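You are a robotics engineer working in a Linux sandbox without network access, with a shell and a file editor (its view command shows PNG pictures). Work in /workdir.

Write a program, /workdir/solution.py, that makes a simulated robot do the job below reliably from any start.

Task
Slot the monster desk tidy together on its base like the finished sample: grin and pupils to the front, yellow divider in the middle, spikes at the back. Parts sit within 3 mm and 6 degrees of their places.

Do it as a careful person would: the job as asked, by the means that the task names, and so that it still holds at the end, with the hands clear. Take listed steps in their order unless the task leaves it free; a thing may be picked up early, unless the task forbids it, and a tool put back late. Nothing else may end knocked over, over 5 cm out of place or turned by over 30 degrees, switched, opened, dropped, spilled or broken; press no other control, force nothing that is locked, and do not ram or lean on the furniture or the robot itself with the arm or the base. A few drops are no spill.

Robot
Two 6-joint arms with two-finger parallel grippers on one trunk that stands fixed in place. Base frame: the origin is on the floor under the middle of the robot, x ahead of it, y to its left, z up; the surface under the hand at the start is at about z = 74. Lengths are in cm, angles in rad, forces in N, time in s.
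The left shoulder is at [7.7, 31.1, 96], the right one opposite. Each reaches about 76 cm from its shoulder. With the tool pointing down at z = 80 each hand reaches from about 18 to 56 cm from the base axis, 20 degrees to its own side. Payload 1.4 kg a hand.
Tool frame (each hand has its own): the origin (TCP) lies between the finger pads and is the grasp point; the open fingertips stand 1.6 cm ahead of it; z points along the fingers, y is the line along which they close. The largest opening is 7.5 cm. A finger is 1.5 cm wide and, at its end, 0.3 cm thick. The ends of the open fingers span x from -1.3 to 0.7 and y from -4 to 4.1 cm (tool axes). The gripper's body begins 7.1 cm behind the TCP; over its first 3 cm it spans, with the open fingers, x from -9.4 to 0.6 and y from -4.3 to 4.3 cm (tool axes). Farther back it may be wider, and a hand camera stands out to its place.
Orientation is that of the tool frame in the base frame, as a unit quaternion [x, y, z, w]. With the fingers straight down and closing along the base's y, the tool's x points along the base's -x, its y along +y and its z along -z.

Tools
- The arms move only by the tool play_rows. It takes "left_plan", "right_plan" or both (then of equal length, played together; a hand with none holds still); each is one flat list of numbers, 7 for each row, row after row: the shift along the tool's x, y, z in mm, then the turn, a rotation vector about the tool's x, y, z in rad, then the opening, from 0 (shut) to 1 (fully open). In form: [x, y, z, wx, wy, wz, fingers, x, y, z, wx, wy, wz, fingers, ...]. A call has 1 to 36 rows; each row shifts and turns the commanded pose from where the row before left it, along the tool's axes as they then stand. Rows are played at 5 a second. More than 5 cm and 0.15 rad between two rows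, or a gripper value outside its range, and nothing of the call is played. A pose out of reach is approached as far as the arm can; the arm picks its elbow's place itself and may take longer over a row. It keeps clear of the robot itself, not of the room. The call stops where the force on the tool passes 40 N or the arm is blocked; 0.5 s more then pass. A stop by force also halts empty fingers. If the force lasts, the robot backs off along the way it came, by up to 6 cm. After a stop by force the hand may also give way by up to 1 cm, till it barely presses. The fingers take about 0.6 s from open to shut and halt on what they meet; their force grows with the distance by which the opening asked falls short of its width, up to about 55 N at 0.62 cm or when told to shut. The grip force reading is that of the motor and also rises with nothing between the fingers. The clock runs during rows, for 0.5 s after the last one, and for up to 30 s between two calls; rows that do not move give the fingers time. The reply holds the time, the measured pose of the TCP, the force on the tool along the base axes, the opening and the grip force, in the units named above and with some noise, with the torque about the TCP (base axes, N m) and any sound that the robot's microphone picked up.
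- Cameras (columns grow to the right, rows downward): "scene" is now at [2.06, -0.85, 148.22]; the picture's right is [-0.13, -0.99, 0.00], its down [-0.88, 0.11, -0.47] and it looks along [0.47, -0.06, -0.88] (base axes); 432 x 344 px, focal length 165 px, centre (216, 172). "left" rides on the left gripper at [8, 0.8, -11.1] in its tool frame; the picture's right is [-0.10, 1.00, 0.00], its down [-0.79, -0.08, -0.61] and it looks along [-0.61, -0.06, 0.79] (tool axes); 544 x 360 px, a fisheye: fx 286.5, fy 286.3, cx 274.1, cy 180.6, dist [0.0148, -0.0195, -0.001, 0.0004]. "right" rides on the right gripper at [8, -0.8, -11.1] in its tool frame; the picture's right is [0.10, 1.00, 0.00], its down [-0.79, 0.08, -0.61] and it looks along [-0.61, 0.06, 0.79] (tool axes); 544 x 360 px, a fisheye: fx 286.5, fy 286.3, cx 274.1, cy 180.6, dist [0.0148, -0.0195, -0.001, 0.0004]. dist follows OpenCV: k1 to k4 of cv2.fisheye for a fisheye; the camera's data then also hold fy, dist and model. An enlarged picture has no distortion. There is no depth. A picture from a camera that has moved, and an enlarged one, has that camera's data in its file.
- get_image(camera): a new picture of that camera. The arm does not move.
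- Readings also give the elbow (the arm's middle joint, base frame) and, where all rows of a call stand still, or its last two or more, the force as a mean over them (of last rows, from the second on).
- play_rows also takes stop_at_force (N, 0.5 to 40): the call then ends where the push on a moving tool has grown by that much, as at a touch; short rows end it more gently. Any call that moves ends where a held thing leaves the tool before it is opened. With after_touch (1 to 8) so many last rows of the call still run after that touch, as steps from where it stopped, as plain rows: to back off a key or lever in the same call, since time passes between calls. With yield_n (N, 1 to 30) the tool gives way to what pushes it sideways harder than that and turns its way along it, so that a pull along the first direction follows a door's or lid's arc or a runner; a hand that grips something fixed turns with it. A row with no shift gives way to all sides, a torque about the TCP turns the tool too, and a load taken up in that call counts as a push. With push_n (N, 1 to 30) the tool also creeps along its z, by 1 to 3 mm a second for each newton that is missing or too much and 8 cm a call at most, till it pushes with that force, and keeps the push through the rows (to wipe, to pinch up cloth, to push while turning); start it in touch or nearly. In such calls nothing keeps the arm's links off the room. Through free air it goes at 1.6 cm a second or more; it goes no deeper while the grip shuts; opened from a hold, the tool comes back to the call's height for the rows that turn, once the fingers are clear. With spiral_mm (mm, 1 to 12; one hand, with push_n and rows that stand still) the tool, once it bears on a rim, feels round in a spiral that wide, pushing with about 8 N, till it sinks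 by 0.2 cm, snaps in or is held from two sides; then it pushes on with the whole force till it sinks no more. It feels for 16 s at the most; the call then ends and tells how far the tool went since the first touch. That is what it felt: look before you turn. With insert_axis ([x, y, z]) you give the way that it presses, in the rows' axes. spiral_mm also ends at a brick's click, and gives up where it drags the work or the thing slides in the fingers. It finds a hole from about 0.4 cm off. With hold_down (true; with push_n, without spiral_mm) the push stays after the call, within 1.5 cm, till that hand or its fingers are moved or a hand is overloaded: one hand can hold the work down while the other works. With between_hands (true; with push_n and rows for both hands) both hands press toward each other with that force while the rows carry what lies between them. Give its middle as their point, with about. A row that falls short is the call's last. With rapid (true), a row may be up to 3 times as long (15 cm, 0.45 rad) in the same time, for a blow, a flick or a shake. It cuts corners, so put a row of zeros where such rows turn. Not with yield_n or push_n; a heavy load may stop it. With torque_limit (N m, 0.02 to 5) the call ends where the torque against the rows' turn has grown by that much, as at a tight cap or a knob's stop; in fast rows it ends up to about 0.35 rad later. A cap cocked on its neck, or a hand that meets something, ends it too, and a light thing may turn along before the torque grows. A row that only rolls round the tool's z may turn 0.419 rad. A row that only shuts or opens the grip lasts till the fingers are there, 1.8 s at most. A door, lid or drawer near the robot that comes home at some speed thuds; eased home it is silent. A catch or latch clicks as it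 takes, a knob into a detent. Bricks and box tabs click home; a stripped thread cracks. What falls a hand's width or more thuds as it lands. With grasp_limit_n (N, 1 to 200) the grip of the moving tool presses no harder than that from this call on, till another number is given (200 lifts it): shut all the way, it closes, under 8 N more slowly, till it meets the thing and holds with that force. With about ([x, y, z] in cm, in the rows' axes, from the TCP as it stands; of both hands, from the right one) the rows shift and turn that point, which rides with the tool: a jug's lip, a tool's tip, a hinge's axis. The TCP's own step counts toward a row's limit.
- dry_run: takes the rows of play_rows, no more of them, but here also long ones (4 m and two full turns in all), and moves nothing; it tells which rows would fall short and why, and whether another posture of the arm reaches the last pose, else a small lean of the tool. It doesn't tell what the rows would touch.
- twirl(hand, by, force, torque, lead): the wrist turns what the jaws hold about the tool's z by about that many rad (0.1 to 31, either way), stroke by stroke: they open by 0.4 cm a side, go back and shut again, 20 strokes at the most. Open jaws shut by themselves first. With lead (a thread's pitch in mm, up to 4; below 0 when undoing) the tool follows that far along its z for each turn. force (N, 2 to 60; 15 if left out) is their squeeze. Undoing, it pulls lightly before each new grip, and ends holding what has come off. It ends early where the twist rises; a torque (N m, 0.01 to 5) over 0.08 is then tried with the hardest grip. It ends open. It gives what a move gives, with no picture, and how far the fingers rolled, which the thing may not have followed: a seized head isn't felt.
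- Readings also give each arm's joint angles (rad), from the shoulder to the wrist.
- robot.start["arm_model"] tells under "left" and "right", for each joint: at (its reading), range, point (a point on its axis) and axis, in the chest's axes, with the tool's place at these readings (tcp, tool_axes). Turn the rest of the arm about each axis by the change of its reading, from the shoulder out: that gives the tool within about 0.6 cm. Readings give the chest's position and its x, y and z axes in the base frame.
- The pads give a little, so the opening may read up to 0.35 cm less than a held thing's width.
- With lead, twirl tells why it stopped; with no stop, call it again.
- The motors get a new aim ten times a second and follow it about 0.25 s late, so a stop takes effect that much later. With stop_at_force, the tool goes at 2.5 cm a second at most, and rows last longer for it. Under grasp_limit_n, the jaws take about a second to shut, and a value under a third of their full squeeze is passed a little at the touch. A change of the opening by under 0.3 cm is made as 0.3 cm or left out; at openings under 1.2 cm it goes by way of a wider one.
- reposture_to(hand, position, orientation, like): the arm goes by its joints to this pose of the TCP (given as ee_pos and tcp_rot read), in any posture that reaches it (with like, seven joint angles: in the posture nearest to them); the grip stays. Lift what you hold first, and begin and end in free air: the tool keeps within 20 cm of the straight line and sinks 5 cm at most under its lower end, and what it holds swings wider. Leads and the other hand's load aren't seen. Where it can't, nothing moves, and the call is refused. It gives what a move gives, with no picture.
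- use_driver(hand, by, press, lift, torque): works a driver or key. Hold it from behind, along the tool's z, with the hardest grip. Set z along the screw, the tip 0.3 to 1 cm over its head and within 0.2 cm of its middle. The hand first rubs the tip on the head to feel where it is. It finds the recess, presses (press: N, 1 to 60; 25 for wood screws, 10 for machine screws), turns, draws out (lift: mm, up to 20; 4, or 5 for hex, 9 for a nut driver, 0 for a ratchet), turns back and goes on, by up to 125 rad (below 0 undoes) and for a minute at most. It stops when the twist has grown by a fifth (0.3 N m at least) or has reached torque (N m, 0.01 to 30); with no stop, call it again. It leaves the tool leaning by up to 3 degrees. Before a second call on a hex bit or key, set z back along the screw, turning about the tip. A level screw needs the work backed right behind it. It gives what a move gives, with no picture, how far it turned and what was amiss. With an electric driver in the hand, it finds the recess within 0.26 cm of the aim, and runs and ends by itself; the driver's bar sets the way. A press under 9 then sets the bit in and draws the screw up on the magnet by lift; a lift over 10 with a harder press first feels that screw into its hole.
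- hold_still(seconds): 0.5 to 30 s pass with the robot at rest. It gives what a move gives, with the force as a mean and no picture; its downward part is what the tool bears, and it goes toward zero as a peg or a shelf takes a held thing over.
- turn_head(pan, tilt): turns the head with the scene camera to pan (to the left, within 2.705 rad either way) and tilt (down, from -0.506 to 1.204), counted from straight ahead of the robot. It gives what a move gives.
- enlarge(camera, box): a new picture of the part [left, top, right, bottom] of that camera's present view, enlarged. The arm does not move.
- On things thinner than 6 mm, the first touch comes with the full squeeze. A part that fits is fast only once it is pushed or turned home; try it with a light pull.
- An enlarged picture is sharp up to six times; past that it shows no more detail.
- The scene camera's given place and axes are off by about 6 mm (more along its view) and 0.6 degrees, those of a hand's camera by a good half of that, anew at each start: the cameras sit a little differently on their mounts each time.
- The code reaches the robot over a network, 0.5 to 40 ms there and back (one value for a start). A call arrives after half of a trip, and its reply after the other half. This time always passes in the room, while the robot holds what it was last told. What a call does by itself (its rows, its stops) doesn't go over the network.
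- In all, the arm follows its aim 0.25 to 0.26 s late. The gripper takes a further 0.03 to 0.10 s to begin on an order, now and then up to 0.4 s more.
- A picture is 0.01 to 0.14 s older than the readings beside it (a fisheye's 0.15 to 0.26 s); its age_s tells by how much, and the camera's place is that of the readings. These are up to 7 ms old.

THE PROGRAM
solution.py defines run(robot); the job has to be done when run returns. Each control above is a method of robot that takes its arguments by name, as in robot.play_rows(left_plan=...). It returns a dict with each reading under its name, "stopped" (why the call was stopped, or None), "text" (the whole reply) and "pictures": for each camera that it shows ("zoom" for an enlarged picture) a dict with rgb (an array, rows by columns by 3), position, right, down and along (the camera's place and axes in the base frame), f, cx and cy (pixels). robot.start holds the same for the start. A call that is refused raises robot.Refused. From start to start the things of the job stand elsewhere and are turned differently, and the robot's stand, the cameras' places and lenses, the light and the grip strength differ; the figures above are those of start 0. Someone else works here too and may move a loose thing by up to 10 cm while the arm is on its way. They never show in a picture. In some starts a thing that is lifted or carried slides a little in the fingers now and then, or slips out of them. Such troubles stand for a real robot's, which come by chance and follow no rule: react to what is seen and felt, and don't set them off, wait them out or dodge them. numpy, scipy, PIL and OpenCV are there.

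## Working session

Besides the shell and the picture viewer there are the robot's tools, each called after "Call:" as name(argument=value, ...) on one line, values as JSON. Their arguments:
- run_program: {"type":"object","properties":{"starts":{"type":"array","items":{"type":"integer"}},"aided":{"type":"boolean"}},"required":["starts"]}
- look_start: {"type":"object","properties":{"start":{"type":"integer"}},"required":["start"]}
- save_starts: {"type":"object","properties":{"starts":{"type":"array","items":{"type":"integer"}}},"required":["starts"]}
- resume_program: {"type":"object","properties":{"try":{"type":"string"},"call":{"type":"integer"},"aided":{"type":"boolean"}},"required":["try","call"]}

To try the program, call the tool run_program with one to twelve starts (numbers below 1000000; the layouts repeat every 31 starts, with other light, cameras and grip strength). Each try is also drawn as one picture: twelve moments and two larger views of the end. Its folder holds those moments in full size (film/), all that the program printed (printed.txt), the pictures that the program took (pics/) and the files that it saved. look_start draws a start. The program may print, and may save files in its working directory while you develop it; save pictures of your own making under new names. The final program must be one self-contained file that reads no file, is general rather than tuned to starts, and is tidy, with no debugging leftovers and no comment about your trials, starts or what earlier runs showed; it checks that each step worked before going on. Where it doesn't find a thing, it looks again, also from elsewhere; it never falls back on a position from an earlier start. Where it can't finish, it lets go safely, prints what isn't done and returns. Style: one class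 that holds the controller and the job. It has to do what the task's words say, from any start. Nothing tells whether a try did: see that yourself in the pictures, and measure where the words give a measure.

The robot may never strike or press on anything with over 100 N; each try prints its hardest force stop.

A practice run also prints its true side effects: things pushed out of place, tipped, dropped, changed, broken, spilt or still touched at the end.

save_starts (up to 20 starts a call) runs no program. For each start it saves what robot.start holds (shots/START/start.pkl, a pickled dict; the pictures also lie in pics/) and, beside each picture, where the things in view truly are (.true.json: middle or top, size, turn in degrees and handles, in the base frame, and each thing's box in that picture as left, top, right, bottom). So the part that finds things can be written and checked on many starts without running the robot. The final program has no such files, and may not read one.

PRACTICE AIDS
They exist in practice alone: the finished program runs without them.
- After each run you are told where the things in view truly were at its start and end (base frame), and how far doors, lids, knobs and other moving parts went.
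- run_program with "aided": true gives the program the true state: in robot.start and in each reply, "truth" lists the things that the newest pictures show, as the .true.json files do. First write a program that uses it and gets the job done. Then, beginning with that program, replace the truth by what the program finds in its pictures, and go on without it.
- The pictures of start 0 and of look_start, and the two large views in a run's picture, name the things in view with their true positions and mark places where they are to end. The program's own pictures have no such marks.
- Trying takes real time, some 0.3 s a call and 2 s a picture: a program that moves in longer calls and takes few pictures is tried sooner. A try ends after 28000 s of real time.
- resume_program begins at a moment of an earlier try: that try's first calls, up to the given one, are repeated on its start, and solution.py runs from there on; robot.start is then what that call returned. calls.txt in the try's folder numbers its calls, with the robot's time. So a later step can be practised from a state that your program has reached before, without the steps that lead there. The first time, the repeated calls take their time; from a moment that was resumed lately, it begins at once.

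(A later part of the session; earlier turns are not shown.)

```bash
cd /workdir && cat src/30_vision.py src/40_survey.py
```

```text
    # ---------------------------------------------------------------- pictures

    @staticmethod
    def camera_pose(picture):
        return frame(picture["right"], picture["down"], picture["along"], picture["position"])

    def balance(self, view, camera, image):
        """The picture with its camera's colour cast, as seen on the grey board, taken out."""
        grid = np.stack(np.meshgrid(np.arange(-34, 35, 1.5), np.arange(-12, 13, 1.5), [0.1]), -1)
        board = self.named("board")
        points = place(board[0].pose if board else WORK_AREA, grid.reshape(-1, 3))
        points = points[self.in_view(view, points)]
        points = points[~self.hidden(points, view.pose[:3, 3], self.bodies + self.grippers())]
        if len(points) > 40:
            colours = self.sample(image, self.project(view, points)[None])[0] + 1
            usable = (colours.max(axis=1) < 245) & (colours.min(axis=1) > 35)
            usable &= colours[:, 2] / colours[:, 0] > np.percentile(colours[:, 2] / colours[:, 0], 20)
            if usable.sum() > 25:
                cast = np.median(unit(colours[usable]), axis=0)
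                self.cast[camera] = cast / cast.mean()
        return (image / self.cast[camera]).astype(np.float32)

    def make_view(self, camera, rgb, focal, centre, pose=None):
        """A white-balanced picture with its camera and a colour class for each pixel."""
        holder = camera if camera in HANDS else None
        view = Record(focal=focal, centre=np.asarray(centre) - 0.5, size=np.array(rgb.shape[1::-1]),
                      distances={}, holder=holder, anchor=pose,
                      slot=self.arms[camera].slot[12:] if holder else self.head_slot)
        self.refresh(view)
        view.image = self.balance(view, camera, cv2.GaussianBlur(np.float32(rgb), (0, 0), 0.8))
        hue, depth, _ = cv2.split(cv2.cvtColor(view.image, cv2.COLOR_RGB2HSV))
        view.label = np.select(
            [(hue > 248) & (hue < 315) & (depth > 0.13), depth < 0.16,
             (hue > 10) & (hue < 33) & (depth > 0.66), (hue > 33) & (hue < 64) & (depth > 0.57),
             (hue > 64) & (hue < 140) & (depth > 0.3), (hue > 15) & (hue < 75)],
            [PURPLE, GREY, ORANGE, YELLOW, GREEN, WOOD], UNKNOWN).astype(np.uint8)
        return view

    @staticmethod
    def project(view, points):
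        local = place(inverse(view.pose), points)
        return view.centre + view.focal * local[..., :2] / np.maximum(local[..., 2:], 0.5)

    def in_view(self, view, points):
        pixels = self.project(view, points)
        return (((pixels > 4) & (pixels < view.size - 5)).all(axis=-1)
                & ((points - view.pose[:3, 3]) @ view.pose[:3, 2] > 3))

    @staticmethod
    def unproject(view, pixels, height):
        """Where the rays through these pixels meet a level plane."""
        flat = (np.asarray(pixels, float) - view.centre) / view.focal
        rays = np.concatenate([flat, np.ones_like(flat[..., :1])], axis=-1) @ view.pose[:3, :3].T
        return view.pose[:3, 3] + rays * (height - view.pose[2, 3]) / np.minimum(rays[..., 2:], -0.1)

    @staticmethod
    def sample(image, pixels, method=cv2.INTER_LINEAR):
        return cv2.remap(image, pixels.astype(np.float32), None, method,
                         borderMode=cv2.BORDER_REPLICATE)

    @staticmethod
    def hidden(points, camera, bodies, colours=None):
        """Which points have a body, or one of their colour, between them and the camera."""
        blocked = np.zeros(len(points), bool)
        for body in bodies:
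            back = inverse(body.pose)
            starts = place(back, points)
            rays = place(back, camera) - starts
            nearest = np.clip(dot(body.shape.middle - starts, rays) / dot(rays, rays), 0, 1)
            near = length(starts + nearest[:, None] * rays - body.shape.middle) < body.shape.radius
            near = np.flatnonzero(near & ~blocked)
            for piece in body.shape.solids if len(near) else ():
                normals, offsets = piece.planes[:, :3], piece.planes[:, 3]
                height = starts[near] @ normals.T + offsets + 0.015
                slope = rays[near] @ normals.T + 1e-12
                enter = np.where(slope < 0, -height / slope, 0).max(axis=1)
                leave = np.where(slope > 0, -height / slope, 1).min(axis=1)
                alike = colours is None or colours[near] == piece.colour
                blocked[near] |= (np.maximum(enter, 0) < np.minimum(leave, 1)) & alike
        return blocked

    def outline(self, view, body, alone=False):
        """The spots of a body's silhouette and dark marks that stand out in the view."""
        edges, camera = body.shape.edges, view.pose[:3, 3]
        sight = unit(place(inverse(body.pose), camera) - edges[:, :3])
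        first, second = dot(sight, edges[:, 6:9]), dot(sight, edges[:, 9:12])
        keep = np.where(edges[:, 13] > 0, first > 0.2, first * second < 0)
        edges = edges[keep & (np.abs(dot(sight, edges[:, 3:6])) < 0.98)]
        edges = edges[self.in_view(view, place(body.pose, edges[:, :3]))]
        screens = [body] + [other for other in self.bodies + self.grippers()
                            if not alone and other is not body and other.kind != "room"]
        edges = edges[~self.hidden(place(body.pose, edges[:, :3]), camera, screens)]
        pixels, normals, _ = self.trace(view, body.pose, edges)
        beyond = self.unproject(view, pixels + 3 * normals, TABLE_Z)
        return edges[(edges[:, 13] > 0) | ~self.hidden(beyond, camera, screens, edges[:, 12])]

    def trace(self, view, pose, edges):
        """The pixels of outline spots, their outward normals and their flow with the pose."""
        pose = inverse(view.pose) @ pose
        local = place(pose, edges[:, :3])
        depth = np.maximum(local[:, 2:], 0.5)
        slopes = pose[:2, :3] - (local[:, :2] / depth)[..., None] * pose[2, :3]
        slopes = slopes * (view.focal / depth)[..., None]
        outward = edges[:, 9:12] + edges[:, 6:9] * (1 - edges[:, 13:])
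        normals = unit(dot(slopes, edges[:, None, 3:6]))[:, ::-1] * (1, -1)
        normals *= np.where(dot(normals, dot(slopes, outward[:, None])) < 0, -1, 1)[:, None]
        flow = np.concatenate([slopes, np.cross(edges[:, None, :3], slopes)], axis=-1)
        return view.centre + view.focal * local[:, :2] / depth, normals, flow

    def find_edges(self, view, edges, pixels, normals, span):
        """How far out along its normal each spot's edge lies, and how clear it is."""
        steps = np.arange(-span - 3, span + 4)
        grid = pixels[:, None] + normals[:, None] * steps[:, None]
        aside = normals[:, None, ::-1] * (1.2, -1.2)
        profile = sum(self.sample(view.image, grid + k * aside) for k in (-1, 0, 1)) / 3
        change = profile[:, 2:] - profile[:, :-2]
        colour, mark = edges[:, 12:13].astype(int), edges[:, 13:] > 0
        repaint = length(change - dot(change, TINTS[colour])[..., None] * TINTS[colour])
        strength = np.where(mark, np.maximum(-change.mean(-1), 0), repaint)
        own = self.sample(view.label, grid, cv2.INTER_NEAREST) == colour
        hue, depth, _ = cv2.split(cv2.cvtColor(profile, cv2.COLOR_RGB2HSV))
        pale = own | (np.abs(hue - HUES[colour]) < 14) & (depth > 0.2)
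        before, here, after = strength[:, 1:-3], strength[:, 2:-2], strength[:, 3:-1]
        inside = pale[:, :-6] | pale[:, 1:-5] | (colour == GREY)
        outside = own[:, 6:] & ~mark & (colour != GREY)
        clarity = here / (here + 8) * ((here >= before) & (here > after) & (here > 2.5))
        clarity = clarity * np.where(inside, 1, 0.15) * np.where(outside, 0.2, 1)
        clarity *= here / (here.max(axis=1, keepdims=True) + 1e-6) * 0.5 + 0.5
        best = np.argmax(clarity * np.exp(-0.5 * (steps[3:-3] / span) ** 2), axis=1)
        before, here, after, clarity = (values[np.arange(len(best)), best]
                                        for values in (before, here, after, clarity))
        bend = np.minimum(before - 2 * here + after, -1e-6)
        return best - span + np.clip(0.5 * (before - after) / bend, -0.5, 0.5), clarity

    @staticmethod
    def edge_distances(view, colour, mark):
        """For eight directions, each pixel's distance from such an edge facing that way."""
        if (colour, mark) not in view.distances:
            if mark or colour == GREY:
                paint = np.log(view.image[..., 2 - mark] + 20) * (1.6 if mark else 4.0)
            else:
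                paint = (view.label == colour).astype(np.float32)
            paint = cv2.GaussianBlur(paint, (0, 0), 1.0)
            slopes = [cv2.Sobel(paint, cv2.CV_32F, *order) for order in ((1, 0), (0, 1))]
            ridge = cv2.Canny(*((slope * 100).astype(np.int16) for slope in slopes), 50, 90,
                              L2gradient=True) > 0
            facing = np.arctan2(-slopes[1], -slopes[0])
            maps = []
            for way in np.arange(8) * np.pi / 4:
                accord = np.cos(facing - way)
                accord = np.abs(accord) if colour == GREY and not mark else accord
                maps.append(cv2.distanceTransform((~ridge | (accord < 0.83)).astype(np.uint8),
                                                  cv2.DIST_L2, 3))
            view.distances[colour, mark] = np.minimum(maps, 999)
        return view.distances[colour, mark]

    def nearness(self, view, edges, pixels, normals, reach):
        """For sets of pixels, the share of the spots that have a like edge within reach."""
        columns, rows = np.moveaxis(np.clip(pixels + 0.5, 0, view.size - 1).astype(int), -1, 0)
        ways = np.round(np.arctan2(normals[:, 1], normals[:, 0]) * 4 / np.pi).astype(int) % 8
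        distance = np.zeros(rows.shape, np.float32)
        for colour, mark in np.unique(edges[:, 12:].astype(int), axis=0):
            mine = (edges[:, 12:] == (colour, mark)).all(axis=1)
            maps = self.edge_distances(view, GREY if mark else colour, mark)
            distance[:, mine] = maps[ways[mine], rows[:, mine], columns[:, mine]]
        return (1 / (1 + (distance / reach) ** 2)).mean(axis=1)

    def search(self, view, bodies):
        """Shifts the estimate, within its doubt, till the outlines lie near their edges."""
        root, columns = np.linalg.cholesky(self.covariance), []
        for body in bodies:
            edges = self.outline(view, body)
            pixels, normals, flow = self.trace(view, body.pose, edges)
            columns.append((edges, pixels, normals, flow @ self.relative_motion(body, view) @ root))
        columns = [np.concatenate(column) for column in zip(*columns)]
        edges, pixels, normals, flow = (column[::len(column) // 220 + 1] for column in columns)
        if len(edges) < 12:
            return
        rows = (normals[:, None] @ flow)[:, 0]
        sizes, ways = np.linalg.eigh(rows.T @ rows / len(rows))
        sizes, ways = np.sqrt(np.abs(sizes[:-8:-1])) + 1e-6, ways.T[:-8:-1]
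        flow, best, spread = flow @ ways.T, np.zeros((1, len(ways))), 1.6 * sizes[0]
        while spread > 2.5:
            trials = best[self.random.integers(len(best), size=900)]
            trials = trials + self.random.normal(size=trials.shape) * np.minimum(1.4, spread / sizes)
            trials = np.vstack([best, trials])
            moved = pixels + np.moveaxis(flow @ trials.T, -1, 0)
            score = self.nearness(view, edges, moved, normals, max(spread / 2.5, 2.0))
            best = trials[np.argsort(0.004 * dot(trials, trials) - score)[:10]]
            spread *= 0.65
        self.estimate += root @ ways.T @ best[0]
        self.refresh(view, bodies)

    def fit(self, view, bodies):
        """Folds a view of these bodies into the estimate.

        Each body is left with the number of its spots in view and the share that was found.
        """
        prior, stiffness = self.estimate.copy(), np.linalg.inv(self.covariance)
        self.refresh(view, bodies)
        self.search(view, bodies)
        for span in (7, 5, 3, 3):
            matches = []
            for body in bodies:
                if span > 3:
                    body.spots, body.support = self.outline(view, body), 0.0
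                if len(body.spots) > 5:
                    pixels, normals, _ = self.trace(view, body.pose, body.spots)
                    offsets, clarity = self.find_edges(view, body.spots, pixels, normals, span)
                    matches.append((body, pixels + offsets[:, None] * normals, clarity,
                                    self.relative_motion(body, view)))
            for scale in (span / 3, span / 5):
                normal, pull = stiffness.copy(), stiffness @ (prior - self.estimate)
                for body, goals, clarity, motion in matches:
                    pixels, normals, flow = self.trace(view, body.pose, body.spots)
                    near = 1.0 + 0.03 * length(flow[:, 0, :3])
                    error, rows = dot(goals - pixels, normals), (normals[:, None] @ flow)[:, 0]
                    weighted = rows.T * clarity / (1 + (error / scale) ** 2)
                    gain = motion.T @ inverse(np.eye(6) + weighted @ rows * MODEL_DOUBT ** 2)
                    normal += gain @ weighted @ rows @ motion
                    pull += gain @ weighted @ error
                    clear = clarity > np.where(body.spots[:, 12] == GREY, 0.35, 0.12)
                    body.support = np.mean((np.abs(error) < near) & clear)
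                self.estimate += np.linalg.solve(normal, pull)
                self.refresh(view, bodies)
        spread = np.linalg.inv(normal)
        self.covariance = (spread + spread.T) / 2

    def snapshot(self):
        return self.estimate.copy(), self.covariance.copy()

    def restore(self, snapshot, view=None):
        self.estimate, self.covariance = (values.copy() for values in snapshot)
        self.refresh(view)

    # ---------------------------------------------------------------- finding things

    def head_view(self, middle, size):
        """Enlarged head pictures of an area of the table, joined into one view from above."""
        picture = self.read(self.robot.get_image(camera="scene"))["pictures"]["scene"]
        head, (height, width) = self.camera_pose(picture), picture["rgb"].shape[:2]
        lens = Record(pose=head, focal=picture["f"], centre=np.array([picture["cx"], picture["cy"]]))
        above = Record(pose=frame(-Y, -X, -Z, head[:3, 3]), centre=np.zeros(2),
                       focal=MAP_SCALE * (head[2, 3] - BOARD_Z))
        extent = (np.array(size[::-1]) * MAP_SCALE).astype(int)
        above.centre = extent / 2 - self.project(above, [*middle[:2], BOARD_Z])
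        grid = np.stack(np.meshgrid(*(np.arange(count) + 0.5 for count in extent)), axis=-1)
        ground = self.unproject(above, grid, BOARD_Z)
        rays = (self.project(lens, ground) - lens.centre) / lens.focal
        mosaic = np.float32(self.sample(picture["rgb"], rays * lens.focal + lens.centre - 0.5))
        tile = np.array([0.54, 0.43]) * lens.focal
        pixels = rays.reshape(-1, 2) * lens.focal + lens.centre
        low, high = np.percentile(pixels, (1, 99), axis=0)
        starts = [np.linspace(a, b - c, int(np.ceil((b - a) / c - 0.1)))
                  for a, b, c in zip(low, high, tile)]
        for corner in itertools.product(*starts):
            corner = np.clip(corner, 0, (width, height) - tile - 0.01)
            reply = self.robot.enlarge(camera="scene", box=[*corner, *(corner + tile)])
            zoom = self.read(reply)["pictures"]["zoom"]
            spots = rays * zoom["f"] + (zoom["cx"] - 0.5, zoom["cy"] - 0.5)
            covered = ((spots > 0) & (spots < np.array(zoom["rgb"].shape[1::-1]) - 1)).all(axis=-1)
            sharp = self.sample(zoom["rgb"], spots, cv2.INTER_CUBIC)[covered]
            if covered.any():
                mosaic[covered] = sharp * np.median((mosaic[covered] + 1) / (sharp + 1.0))
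        return self.make_view("scene", mosaic, above.focal, above.centre, above.pose)

    def covered(self, view, bodies, margin):
        """The pixels that these bodies fill, with a margin in pixels."""
        mask = np.zeros(view.label.shape, np.uint8)
        for body in bodies:
            for piece in body.shape.solids:
                pixels = self.project(view, place(body.pose, piece.corners))
                cv2.fillConvexPoly(mask, cv2.convexHull(np.round(pixels).astype(np.int32)), 1)
        return cv2.dilate(mask, np.ones((2 * margin + 1,) * 2, np.uint8)) > 0

    def blobs(self, view, mask, height, least):
        """Where the patches of at least this area lie at that height, the largest first."""
        mask = cv2.morphologyEx(mask.astype(np.uint8), cv2.MORPH_OPEN, np.ones((3, 3), np.uint8))
        _, _, stats, centres = cv2.connectedComponentsWithStats(mask)
        spots = self.unproject(view, centres[1:], height)
        areas = stats[1:, 4] * ((spots - view.pose[:3, 3]) @ view.pose[:3, 2] / view.focal) ** 2
        return [spots[i] for i in np.argsort(-areas)[:8] if areas[i] > least]

    def guesses(self, view, body, rests, spot, radius):
        """Scored poses of a body near a spot, one for each way of resting and heading."""
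        pixel = length(view.pose[:3, 3] - spot) / view.focal
        pitch = max(radius / 28, 2 * pixel)
        line = np.arange(-radius, radius + pitch / 2, pitch)
        offsets, found = np.stack(np.meshgrid(line, line, [0]), axis=-1).reshape(-1, 3), []
        for rest in rests:
            body.pose = shift(*(spot - place(rest, body.shape.middle))[:2]) @ rest
            edges = self.outline(view, body, alone=radius > 4)
            if len(edges) > 12:
                share, edges = min(1, len(edges) / 30), edges[::len(edges) // 90 + 1]
                pixels, normals, flow = self.trace(view, body.pose, edges)
                moved = pixels + np.moveaxis(flow[..., :3] @ rest[:3, :3].T @ offsets.T, -1, 0)
                score = self.nearness(view, edges, moved, normals, max(2.0, pitch / pixel))
                found.append((share * score.max(), shift(*offsets[score.argmax()]) @ body.pose))
        return found

    def discover(self, view, body, guesses, doubts, trials=4, least=0.5):
        """Fits the best guesses in turn and keeps the one that the view bears out best."""
        before, results = self.snapshot(), []
        for _, pose in sorted(guesses, key=lambda guess: -guess[0])[:trials]:
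            self.assume(body, pose, doubts(pose))
            self.fit(view, [body])
            merit = (body.support - 0.35) * np.sqrt(len(body.spots))
            results.append((merit, body.support, pose, self.snapshot()))
            self.restore(before, view)
        merit, support, pose, after = max(results, key=lambda result: result[0], default=[0] * 4)
        if support < least or merit < 1.5:
            return False
        body.anchor, body.holder, body.support = pose, None, support
        self.bodies.append(body)
        self.restore(after, view)
        return True

    @staticmethod
    def headings(rest, step, end=360):
        return [turn(Z * (angle - 90) * DEGREE) @ rest for angle in np.arange(0, end, step)]

    @staticmethod
    def resting(cm, degrees, sink=0.03, lean=0.3):
        """The doubts of a thing that rests on something level, as a function of its pose."""
        return lambda pose: np.kron(np.eye(2), np.abs(pose[:3, :3].T)) @ doubt(
            (cm, cm, sink), (lean, lean, degrees))

    def find_parts(self, view):
        """Finds in a view from above whatever of the set-up is still unknown."""
        upright, known = shift(z=BOARD_Z), [body.kind for body in self.bodies]
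        colours = {"sample": ORANGE, **PANEL_COLOURS}
        for kind in ("sample", "side", "side", "spiked", "divider", "face"):
            if kind in known:
                known.remove(kind)
                continue
            body = self.new_body(kind)
            free = ~self.covered(view, [part for part in self.bodies if part.kind in colours], 3)
            rests = self.headings(upright, 10, 360 if kind in ("sample", "face") else 180)
            spots = self.blobs(view, (view.label == colours[kind]) & free, BOARD_Z + 5, 4.0)[:3]
            guesses = [guess for spot in spots for guess in self.guesses(
                view, body, rests, spot, 10 if kind == "sample" else 5)]
            if self.discover(view, body, guesses, self.resting(0.6, 5)) and kind != "sample":
                stand = self.new_body("stand")
                self.assume(stand, body.pose, doubt(0.1, 0.5))
                self.bodies.append(stand)
        if self.bodies and not self.named("base"):
            base, board = self.new_body("base"), self.new_body("board")
            spot = np.mean([body.pose[:3, 3] for body in self.bodies], axis=0)
            rests = self.headings(turn(-Z * np.pi / 2) @ upright, 10, 180)
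            guesses = self.guesses(view, base, rests, spot, 22)
            if self.discover(view, base, guesses, self.resting(0.8, 5, 0.01, 0.05)):
                self.assume(board, base.pose, doubt((1.5, 1.5, 0.01), (0.02, 0.02, 0.5)))
                self.bodies.append(board)
                self.fit(view, self.landmarks())
                self.fit(view, [board])
                self.bodies.append(Record(kind="room", shape=SHAPES["room"], holder=None,
                                          slot=None, anchor=board.pose, pose=board.pose))

    def white_spots(self, view):
        """Where patches that might be loose eyes lie, the likeliest first."""
        scale = view.focal * -view.pose[2, 2] / (view.pose[2, 3] - BOARD_Z)
        known = self.covered(view, self.landmarks() + self.named("eye") + self.grippers(), int(0.7 * scale))
        blue = np.clip(view.image[..., 2], 0, 255).astype(np.uint8)
        blue[known] = np.median(blue)
        contrast = blue / (cv2.medianBlur(blue, min(int(4 * scale), 120) * 2 + 1) + 8.0)
        white = (view.label == GREY) & (contrast > 1.08) & ~known
        white = cv2.morphologyEx(white.astype(np.uint8), cv2.MORPH_OPEN,
                                 np.ones((int(0.5 * scale) + 1,) * 2, np.uint8))
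        _, patches, stats, centres = cv2.connectedComponentsWithStats(white)
        spots, found = self.unproject(view, centres, BOARD_Z + 1.2), []
        on_board = place(inverse(self.named("board")[0].pose), spots)
        for i, area in enumerate(stats[:, 4] / scale ** 2):
            if i and 1 < area < 30 and abs(on_board[i, 0]) < 54 and abs(on_board[i, 1]) < 24:
                found.append(((contrast[patches == i].mean() - 1) * min(area / 5, 1, 12 / area), i))
        return [spots[i] for _, i in sorted(found, reverse=True)]

    def floor_heights(self, spot, margin):
        """The heights of the surfaces within a margin of a spot."""
        board = self.named("board")[0]
        outside = (np.abs(place(inverse(board.pose), spot)) - board.shape.high)[:2].max()
        return [height for height, there in ((BOARD_Z, outside < margin), (TABLE_Z, outside > -margin))
                if there]

    @staticmethod
    def grounded(body, pose, height):
        """The pose, raised or lowered till the body touches a level surface."""
        lowest = place(pose, np.vstack([piece.corners for piece in body.shape.solids]))[:, 2].min()
        return shift(z=height - lowest) @ pose

    def pupil_seen(self, view, eye):
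        """Turns an eye's estimate so that its pupil is where the view shows it, if it does."""
        facing = unit(place(inverse(eye.pose), view.pose[:3, 3]) - EYE_MIDDLE * Z)[1]
        ring = np.array([(np.cos(a), 0, np.sin(a)) for a in np.arange(12) * np.pi / 6])
        middle = np.array([0, np.sign(facing) * EYE_THICKNESS / 2, 1.44])
        points = place(eye.pose, middle + np.vstack([0.45 * ring, 1.05 * ring]))
        if abs(facing) < 0.3 or self.hidden(points, view.pose[:3, 3], self.bodies + self.grippers()).sum() > 6:
            return False
        inner, outer = self.sample(view.image, self.project(view, points).reshape(2, -1, 2))[..., 1]
        if (np.mean(inner < 0.9 * outer) > 0.6) != (facing < 0):
            self.assume(eye, eye.pose @ HALF_TURN, doubt(0.1, 2), eye.holder)
        return True

    def make_out_eye(self, view):
        """A so far unknown eye that a close view shows, or None."""
        eye = self.new_body("eye")
        for spot in self.white_spots(view)[:2]:
            rests = [self.grounded(eye, pose, height) for height in self.floor_heights(spot, 1.5)
                     for rest in EYE_RESTS for pose in self.headings(rest, 15)]
            guesses = self.guesses(view, eye, rests, spot, 1.6)
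            if self.discover(view, eye, guesses, self.resting(0.3, 8, 0.05, 1.5), 10, 0.6):
                return eye
        return None

    def inspect(self, spot):
        """Looks closely at a spot, and from a second side at an eye that is there."""
        box = SHAPES["eye"].box.corners - EYE_MIDDLE * Z
        hand = self.go_and_see(spot + box, [(-0.5, 0, 1)])
        view = self.hand_view(hand, spot + 3 * box)
        self.observe(view)
        eye = self.make_out_eye(view)
        if eye:
            points, normal = place(eye.pose, eye.shape.box.corners), eye.pose[:3, 1]
            view = self.hand_view(self.go_and_see(points, [Z + normal, Z - normal]), points)
            self.observe(view, eye)
            if eye.support < 0.6 or not self.pupil_seen(view, eye):
                self.forget(eye)

    def go_and_see(self, points, towards):
        """Brings a free hand's camera to where it sees these points; returns that hand."""
        for hand in sorted(HANDS, key=lambda hand: -HANDS[hand] * points[0, 1]):
            path = None if self.load(hand) else self.way_to_view(hand, points, towards, (20, 25))
            if path is not None:
                self.move(hand, path)
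                return hand
        raise Trouble("no camera can be brought to look")

    def forget(self, body):
        self.bodies = [other for other in self.bodies if other is not body]

    def named(self, *kinds):
        return [body for body in self.bodies if body.kind in kinds]

    def landmarks(self):
        return self.named("base", "sample", *PANEL_COLOURS)
```

```bash
cd /workdir && cat src/50_motion.py src/60_plan.py
```

```text
    # ---------------------------------------------------------------- moving

    def play(self, hand, path=(), opening=None, still=0, **options):
        """Moves an arm by the steps between its reading and these joint readings."""
        arm = self.arms[hand]
        arm.opening = arm.opening if opening is None else opening
        fingers, pose, rows = np.clip(arm.opening / MAX_OPENING, 0, 1), arm.reading, []
        for goal in arm_chain(hand, np.reshape(path, (-1, 6)))[0]:
            step, pose = gap(np.eye(4), inverse(pose) @ goal), goal
            count = int(max(length(step[:3]) / 4.8, length(step[3:]) / 0.145)) + 1
            step /= count
            rows += [[*10 * step[:3] @ turn(i * step[3:])[:3, :3], *step[3:], fingers]
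                     for i in range(count)]
        rows += [[0] * 6 + [fingers]] * still
        for first in range(0, len(rows), 36):
            plan = {hand + "_plan": np.ravel(rows[first:first + 36]).tolist()}
            if self.read(self.robot.play_rows(**plan, **options))["stopped"]:
                return False
        return True

    def move(self, hand, path):
        """Plays a path and makes sure that nothing was met or lost on it."""
        free, load = self.play(hand, path, still=1), self.load(hand)
        if load and self.arms[hand].width < 0.25:
            self.forget(load)
            raise Trouble(f"the {load.kind} slipped out of the {hand} hand")
        if not free:
            raise Trouble(f"the {hand} hand met something")

    def line(self, hand, goal, pitch=0.7):
        """The joint readings along a straight way to a tool pose."""
        start = self.tool(hand)
        step = gap(start, goal)
        count = int(max(length(step[:3]) / pitch, length(step[3:]) / 0.06)) + 1
        tools = [shift(*share * step[:3]) @ turn(share * step[3:], start[:3, 3]) @ start
                 for share in np.arange(1, count + 1) / count]
        angles, slack = self.solve(hand, np.array(tools))
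        if slack.min() < -0.03:
            raise Trouble(f"the {hand} hand cannot reach its goal")
        return angles

    def steer(self, hand, goal, tolerance=0.1, tries=3):
        """Brings the tool to a nearby pose, going by the readings; returns what is left."""
        for attempt in range(tries + 1):
            error = gap(self.tool(hand), goal)
            left = max(length(error[:3]), 8 * length(error[3:]))
            if left < tolerance or attempt == tries:
                return left
            self.move(hand, self.line(hand, goal))

    def load(self, hand):
        return next((body for body in self.bodies if body.holder == hand), None)

    @staticmethod
    def distances(points, radii, bodies, limit=4.0):
        """For sets of balls, how far each set stays from the bodies, up to a limit."""
        least = np.full(len(points), limit)
        low, high = points.min(axis=1), points.max(axis=1)
        for body in bodies:
            middle = place(body.pose, body.shape.middle)
            sets = np.flatnonzero(length(np.clip(middle, low, high) - middle)
                                  < body.shape.radius + radii.max() + limit)
            local = place(inverse(body.pose), points[sets])
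            apart = np.maximum(body.shape.low - local, local - body.shape.high).max(axis=-1) - radii
            which, ball = np.nonzero(apart < least[sets, None])
            for piece in body.shape.solids if len(which) else ():
                height = (local[which, ball] @ piece.planes[:, :3].T + piece.planes[:, 3]).max(axis=1)
                np.minimum.at(least, sets[which], height - radii[ball])
        return least

    def clearance(self, hand, angles, opening, bodies, others=None, load=None):
        """How far an arm at these joint readings keeps from bodies and from the robot."""
        angles = angles + self.estimate[self.arms[hand].slot[:6]]
        tools = self.trunk(hand) @ arm_chain(hand, angles)[0]
        probes = gripper_probes(round(opening, 1))
        if load:
            points = place(inverse(self.tool(hand)) @ load.pose, skin(load.shape.solids, 1.0))
            probes = np.vstack([probes, np.c_[points, np.zeros(len(points))]])
        balls, radii = arm_balls(hand, angles)
        least = np.minimum(self.distances(place(tools, probes[:, :3]), probes[:, 3], bodies),
                           self.distances(balls[:, 6:11], radii[6:11], bodies))
        robot = [length(balls[:, 9:, :2]) - radii[9:] - 8.0,
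                 length(balls[:, 11:, None] - balls[:, None, :4]).min(axis=2) - radii[11:] - 4.0]
        for other in [self.arms[OTHER[hand]].angles] if others is None else others:
            centres = arm_balls(OTHER[hand], other[None])[0][0]
            robot.append((length(balls[:, :, None] - centres) - radii).min(axis=2) - radii - 3.0)
        return np.minimum(least, np.hstack(robot).min(axis=1))

    def route(self, hand, goal, effort=400):
        """A free path of joint readings to the goal, or None; it is grown from both ends."""
        arm, load = self.arms[hand], self.load(hand)
        bodies = [body for body in self.bodies if body is not load]
        ends = np.array([arm.angles, goal])
        margins = self.clearance(hand, ends, arm.width, bodies, load=load) - 0.15
        spots = arm_chain(hand, ends)[0][:, :3, 3]

        def leg(start, end):
            return np.linspace(start, end, int(np.abs((end - start) * JOINT_PACE).max()) + 2)[1:]

        def free(start, end):
            path = leg(start, end)
            away = length(arm_chain(hand, path)[0][:, None, :3, 3] - spots)
            needed = np.minimum((margins + 0.2 * np.maximum(away - 1, 0)).min(axis=1), 2.0)
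            parts = [part for part in np.array_split(np.arange(len(path)), 3) if len(part)]
            return all((self.clearance(hand, path[part], arm.width, bodies, load=load)
                        > needed[part]).all() for part in parts)

        trees = [[[end]] for end in ends]
        for count in range(effort):
            tree, others = trees[count % 2], trees[1 - count % 2]
            branch = tree[self.random.integers(len(tree)) * (self.random.random() < 0.6)]
            if count:
                wildness = min(count / 40, 1) * self.random.random()
                lift = self.random.uniform(2, 10) * (Z + wildness * self.random.normal(size=3))
                stop = arm_angles(hand, shift(*lift) @ arm_chain(hand, branch[-1])[0])[0]
                stop += self.random.normal(0, 0.25 * wildness, 6)
                stop = np.clip(stop, *(JOINT_RANGE + (0.03, -0.03)).T)
                if arm_angles(hand, arm_chain(hand, stop)[0])[1] < 0 or not free(branch[-1], stop):
                    continue
                branch = branch + [stop]
                tree.append(branch)
            other = others[self.random.integers(len(others))]
            if free(branch[-1], other[-1]):
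                stops = (branch + other[::-1])[::1 - count % 2 * 2]
                legs = [leg(start, end) for start, end in zip(stops, stops[1:])]
                return np.vstack([np.vstack([way[:3], way[3:-3:2], way[3:][-3:], way[-1:]])
                                  for way in legs])
        return None

    def travel(self, hand, goal):
        """Takes the tool to a pose by a free path, parking the other arm if it is in the way."""
        angles = self.solve(hand, goal)[0]
        if np.abs(angles - self.arms[hand].angles).max() < 0.03:
            return
        path = self.route(hand, angles)
        if path is None and not self.load(OTHER[hand]) and not self.parked(OTHER[hand]):
            self.park(OTHER[hand])
            path = self.route(hand, angles)
        if path is None:
            raise Trouble(f"the {hand} hand has no free way")
        self.move(hand, path)

    def parked(self, hand):
        return length(self.tool(hand)[:3, 3] - PARKING[hand]) < 4

    def park(self, hand):
        if not self.parked(hand):
            self.travel(hand, shift(*PARKING[hand]) @ TOOL_DOWN)

    # ---------------------------------------------------------------- looking

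    def hand_view(self, hand, points, least=200):
        """A hand camera's picture, enlarged round these points."""
        lens = self.arms[hand].lens
        size = np.array(lens["rgb"].shape[1::-1])
        local = place(inverse(self.tool(hand) @ self.eyepoint(hand)), points)
        angles = np.arctan2(length(local[:, :2]), local[:, 2])
        pixels = (lens["cx"], lens["cy"]) + lens["f"] * angles[:, None] * unit(local[:, :2])
        pixels = np.clip(pixels, (50, 0), size - (50, 0))
        low, high = pixels.min(axis=0), pixels.max(axis=0)
        half = np.clip((high - low).max() + 30, least, size[1]) / 2
        middle = np.clip((low + high) / 2, half, size - half)
        box = np.clip(np.round([middle - half, middle + half]), 0, size)
        zoom = self.read(self.robot.enlarge(camera=hand, box=box.ravel().tolist()))["pictures"]["zoom"]
        return self.make_view(hand, zoom["rgb"], zoom["f"], (zoom["cx"], zoom["cy"]))

    def observe(self, view, focus=None):
        """Folds a view into the estimate; tells whether the body in focus is there.

        Should that body not fit, it is sought in a wider range.
        """
        bodies, before = self.named("eye") + self.landmarks(), self.snapshot()
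        self.fit(view, bodies)
        sure = [body for body in bodies if len(body.spots) < 20 or body.support > 0.35]
        if len(sure) < len(bodies):
            self.restore(before, view)
            self.fit(view, sure)
        if focus is None or focus.support > 0.6:
            return True
        count, support, after = len(focus.spots), focus.support, self.snapshot()
        for scale in (1, 3):
            self.restore(before, view)
            self.fit(view, [body for body in sure if body is not focus])
            self.unsettle(focus, 0.35 * scale, 3.5 * scale)
            self.fit(view, [focus])
            if focus.support > max(support + 0.3, 0.65) and len(focus.spots) > 0.6 * count:
                return True
        self.restore(after, view)
        focus.support = support
        return support > 0.3

    def unsettle(self, body, cm, degrees):
        """Allows for a body having slid between the fingers, or on what it rests on."""
        if body.holder:
            closing = np.abs(body.pose[:3, :3].T @ self.tool(body.holder)[:3, 1])
            self.loosen(body.slot, doubt(cm * (1 - closing), degrees * closing))
        else:
            self.loosen(body.slot, self.resting(cm, degrees, 0.1 * cm, 0.3 * degrees)(body.pose))

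    def jostle(self, cm, degrees):
        """Allows for the base having been pushed, with all that stands on it."""
        base = self.named("base")[0]
        rates = np.zeros((len(self.estimate), 6))
        for body in self.named("base", "eye", *PANEL_COLOURS):
            if not body.holder and length(gap(base.pose, body.pose)[:2]) < 6.5:
                rates[body.slot] = adjoint(inverse(body.pose) @ base.pose)
                self.loosen(body.slot, doubt(0.1 * cm, degrees) * (body is not base))
        self.covariance += rates * doubt((cm, cm, 0), (0, 0, degrees)) ** 2 @ rates.T

    def look(self, hand, body, *more, least=200):
        corners = np.vstack([place(part.pose, part.shape.box.corners) for part in (body, *more)])
        return self.observe(self.hand_view(hand, corners, least), body)

    def way_to_view(self, hand, points, towards, distances=(24, 29, 37, 46), others=None, margin=2.5):
        """A path to where the camera sees the points from near a given direction, or None."""
        arm, spot = self.arms[hand], points.mean(axis=0)
        headings, pitches = np.meshgrid(np.arange(24) * np.pi / 12, np.arange(18, 85, 13) * DEGREE)
        outward, sideways = arm_plane(headings.ravel())
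        sights = link(np.pi / 2 + pitches.ravel(), outward)
        cameras = np.array([frame(side, np.cross(sight, side), sight, spot)
                            for sight, side in zip(sights, sideways)])
        mounts = np.array([shift(z=-distance) @ turn(Z * roll * np.pi / 6) @ turn(-X * aim * DEGREE)
                           @ inverse(self.eyepoint(hand)) for distance in distances
                           for roll in range(12) for aim in (10, 20)])
        tools = (cameras[:, None] @ mounts).reshape(-1, 4, 4)
        angles, slack = self.solve(hand, tools)
        turned = np.arccos(np.clip(-sights @ unit(np.array(towards)).T, -1, 1)).min(axis=1)
        costs = np.repeat(turned, len(mounts)) + 0.06 * length(angles - arm.angles)
        costs += np.tile(0.015 * length(mounts[:, :3, 3]), len(cameras))
        order = [i for i in np.argsort(costs) if slack[i] > 0.25]
        screens, found, tries = self.bodies + [self.arms[OTHER[hand]].gripper], [], 0
        for first in range(0, len(order), 50):
            batch = np.array(order[first:first + 50])
            for i in batch[self.clearance(hand, angles[batch], MAX_OPENING, self.bodies, others) > margin]:
                own = Record(shape=gripper_shape(MAX_OPENING), pose=tools[i])
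                camera = (tools[i] @ self.eyepoint(hand))[:3, 3]
                found.append((costs[i] + 2 * self.hidden(points, camera, screens + [own]).mean(), i))
            while found and (len(found) > 120 or min(found)[0] < costs[batch[-1]] or len(batch) < 50):
                best, tries = min(found)[1], tries + 1
                path = self.route(hand, angles[best], 60)
                if path is not None or tries > 8:
                    return path
                found = [entry for entry in found if length(angles[entry[1]] - angles[best]) > 0.5]
        return None

    # ---------------------------------------------------------------- planning

    @staticmethod
    def backed_off(tools, distance=4.5):
        """The tool poses from which these are approached."""
        tools = tools.copy()
        tools[..., :3, 3] += distance * unit(Z - tools[..., :3, 2])
        return tools

    @staticmethod
    def holds(grasps, taking):
        """The tool's poses in a part's axes while it takes the part, or once it carries it."""
        return np.array([turn(X * grasp.lean, grasp.pose[:3, 3]) @ grasp.pose
                         if taking and grasp.lean else grasp.pose for grasp in grasps])

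    def station(self, body, pose, rise, taking=False, **details):
        """A pose at which a part is taken or left, with each hand's cost for each grasp."""
        tools, costs = pose @ self.holds(GRASPS[body.kind], taking), []
        corners = np.array([(x, y, z) for x, z in ((-9.6, -5.2), (10.5, -9.7)) for y in (-4, 4)])
        headroom = place(tools, corners)[..., 2].min(axis=1) - TABLE_Z
        for hand in HANDS:
            slack = self.solve(hand, np.array([tools, shift(z=rise) @ tools, self.backed_off(tools)]))[1]
            slack = (slack + [[0], [0.02], [0.04]]).min(axis=0)
            cost = 6 * np.maximum(0.2 - slack, 0) + 0.12 * np.maximum(6 - headroom, 0)
            costs.append(np.where((slack > 0.03) & (headroom > 0), cost, np.inf))
        return Record(pose=pose, tools=tools, costs=np.array(costs), checked=set(), **details)

    def is_free(self, body, station, side, index):
        """Whether a grasp at a station keeps clear of everything; a tight one costs more."""
        if (side, index) in station.checked:
            return True
        station.checked.add((side, index))
        hand, grasp, tool = list(HANDS)[side], GRASPS[body.kind][index], station.tools[index]
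        angles = self.solve(hand, np.array([self.backed_off(tool, back) for back in (0, 1.5, 3, 4.5)]))[0]
        others = [other for other in self.bodies if other is not body]
        least = self.clearance(hand, angles, grasp.opening, others, others=[]).min()
        own = self.clearance(hand, angles, grasp.opening, [Record(shape=body.shape, pose=station.pose)], [])
        station.costs[side, index] += 1.5 * max(0.6 - least, 0) if min(least, own.min()) > 0.1 else np.inf
        return False

    def free_spots(self, body, count):
        """Places on the board with room round them and within good reach."""
        grid = np.stack(np.meshgrid(np.arange(-37, 38, 2), np.arange(-12, 13, 2), [0]), -1)
        spots = place(self.named("board")[0].pose, grid.reshape(-1, 3))
        others = [other for other in self.bodies if other is not body and other.kind not in FURNITURE]
        room = self.distances(spots[:, None] + 1.5 * Z, np.zeros(1), others, 11.0)
        reach = np.min([np.abs(length(spots - SHOULDER * (1, side, 1)) - 40) for side in (1, -1)], axis=0)
        merit, chosen = room - 0.25 * reach, []
        for _ in range(count):
            chosen.append(spots[merit.argmax()])
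            merit[length(spots - chosen[-1]) < 14] = -np.inf
        return chosen

    def stopovers(self, body):
        """Pairs of stations at which a part can be set down and taken anew.

        An eye may be let go at a slant, from which it settles by itself.
        """
        pairs = []
        for spot in self.free_spots(body, 3) if body.kind == "eye" else ():
            for pose in [pose for rest in EYE_RESTS[:3] for pose in self.headings(rest, 30)]:
                pose = self.grounded(body, shift(*spot) @ pose, BOARD_Z)
                taken = self.station(body, pose, 3.0, taking=True)
                for slant in np.array([0, 9, -9, 18, -18]) * DEGREE:
                    left = self.station(body, self.grounded(body, pose @ turn(X * slant), BOARD_Z),
                                        3.0, rest=pose)
                    left.costs += 2.5 + 5 * abs(slant)
                    pairs.append((left, taken))
        return pairs

    def cheapest(self, body, start, ends, stopovers):
        """The cost and the first move of the cheapest chain of up to three moves."""
        effort = np.array([grasp.cost for grasp in GRASPS[body.kind]])

        def best(taken, onward):
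            costs = taken.costs + effort + onward.costs
            side, index = np.unravel_index(costs.argmin(), costs.shape)
            end, later = onward.choices[onward.which[side, index]]
            return costs[side, index], [(taken, end, side, index), *later]

        for _ in range(1500):
            choices, costs = [(end, []) for end in ends], [end.costs for end in ends]
            for level in range(3 if stopovers else 1):
                onward = Record(choices=choices[:], costs=np.min(costs, 0), which=np.argmin(costs, 0))
                chains = {}
                for left, taken in stopovers if level < 2 else ():
                    if id(taken) not in chains:
                        chains[id(taken)] = best(taken, onward)
                    choices.append((left, chains[id(taken)][1]))
                    costs.append(left.costs + chains[id(taken)][0])
            cost, chain = best(start, onward)
            if np.isinf(cost):
                break
            if all([self.is_free(body, station, side, index)
                    for *stations, side, index in chain for station in stations]):
                _, end, side, index = chain[0]
                return Record(cost=cost, body=body, hand=list(HANDS)[side], end=end,
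                              grasp=GRASPS[body.kind][index])
        return Record(cost=np.inf)

    def plan(self, body, seat):
        """The next move that brings a part nearer to its seat."""
        start = self.station(body, body.pose, 3.0, taking=True)
        ends = [self.station(body, self.seat_pose(seat) @ way, JOINTS[body.kind][0][0] + 2.5, way=way,
                             rest=None) for way in self.ways_round(body)]
        move = self.cheapest(body, start, ends, [])
        return move if move.cost < 4 else self.cheapest(body, start, ends, self.stopovers(body))

    @staticmethod
    def ways_round(body):
        return [np.eye(4)] if body.kind in ("face", "eye") else [np.eye(4), HALF_TURN]

    def seat_pose(self, seat):
        """Where a seat is, going by the base and by how the parts that bear it stand."""
        base, (kind, pose) = self.named("base")[0], SEATS[seat]
        bearers = [self.misfit(name)[1] for name in JOINTS[kind][1]]
        drift = np.mean(bearers, axis=0) if bearers else np.zeros(3)
        return shift(*np.clip(drift[:2], -0.5, 0.5)) @ base.pose @ pose

    def misfit(self, seat):
        """The part nearest to a seat, how far its top is off, and its errors in place and angle."""
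        kind, pose = SEATS[seat]
        pose, results = self.named("base")[0].pose @ pose, []
        for body in self.named(kind):
            top, middle = np.array([Z * body.shape.high[2], body.shape.middle])
            angle = min(length(gap(pose @ way, body.pose)[3:]) for way in self.ways_round(body))
            results.append((body, place(body.pose - pose, top),
                            length(place(body.pose - pose, middle)), angle))
        return min(results, key=lambda result: result[2], default=(None, np.zeros(3), np.inf, np.inf))

    def occupant(self, seat):
        body, _, distance, angle = self.misfit(seat)
        return body if distance < 0.25 and angle < 4 * DEGREE and not body.holder else None

    def loose(self, kind):
        seated = [self.occupant(seat) for seat in SEATS]
        return [body for body in self.named(kind) if not any(body is other for other in seated)]
```

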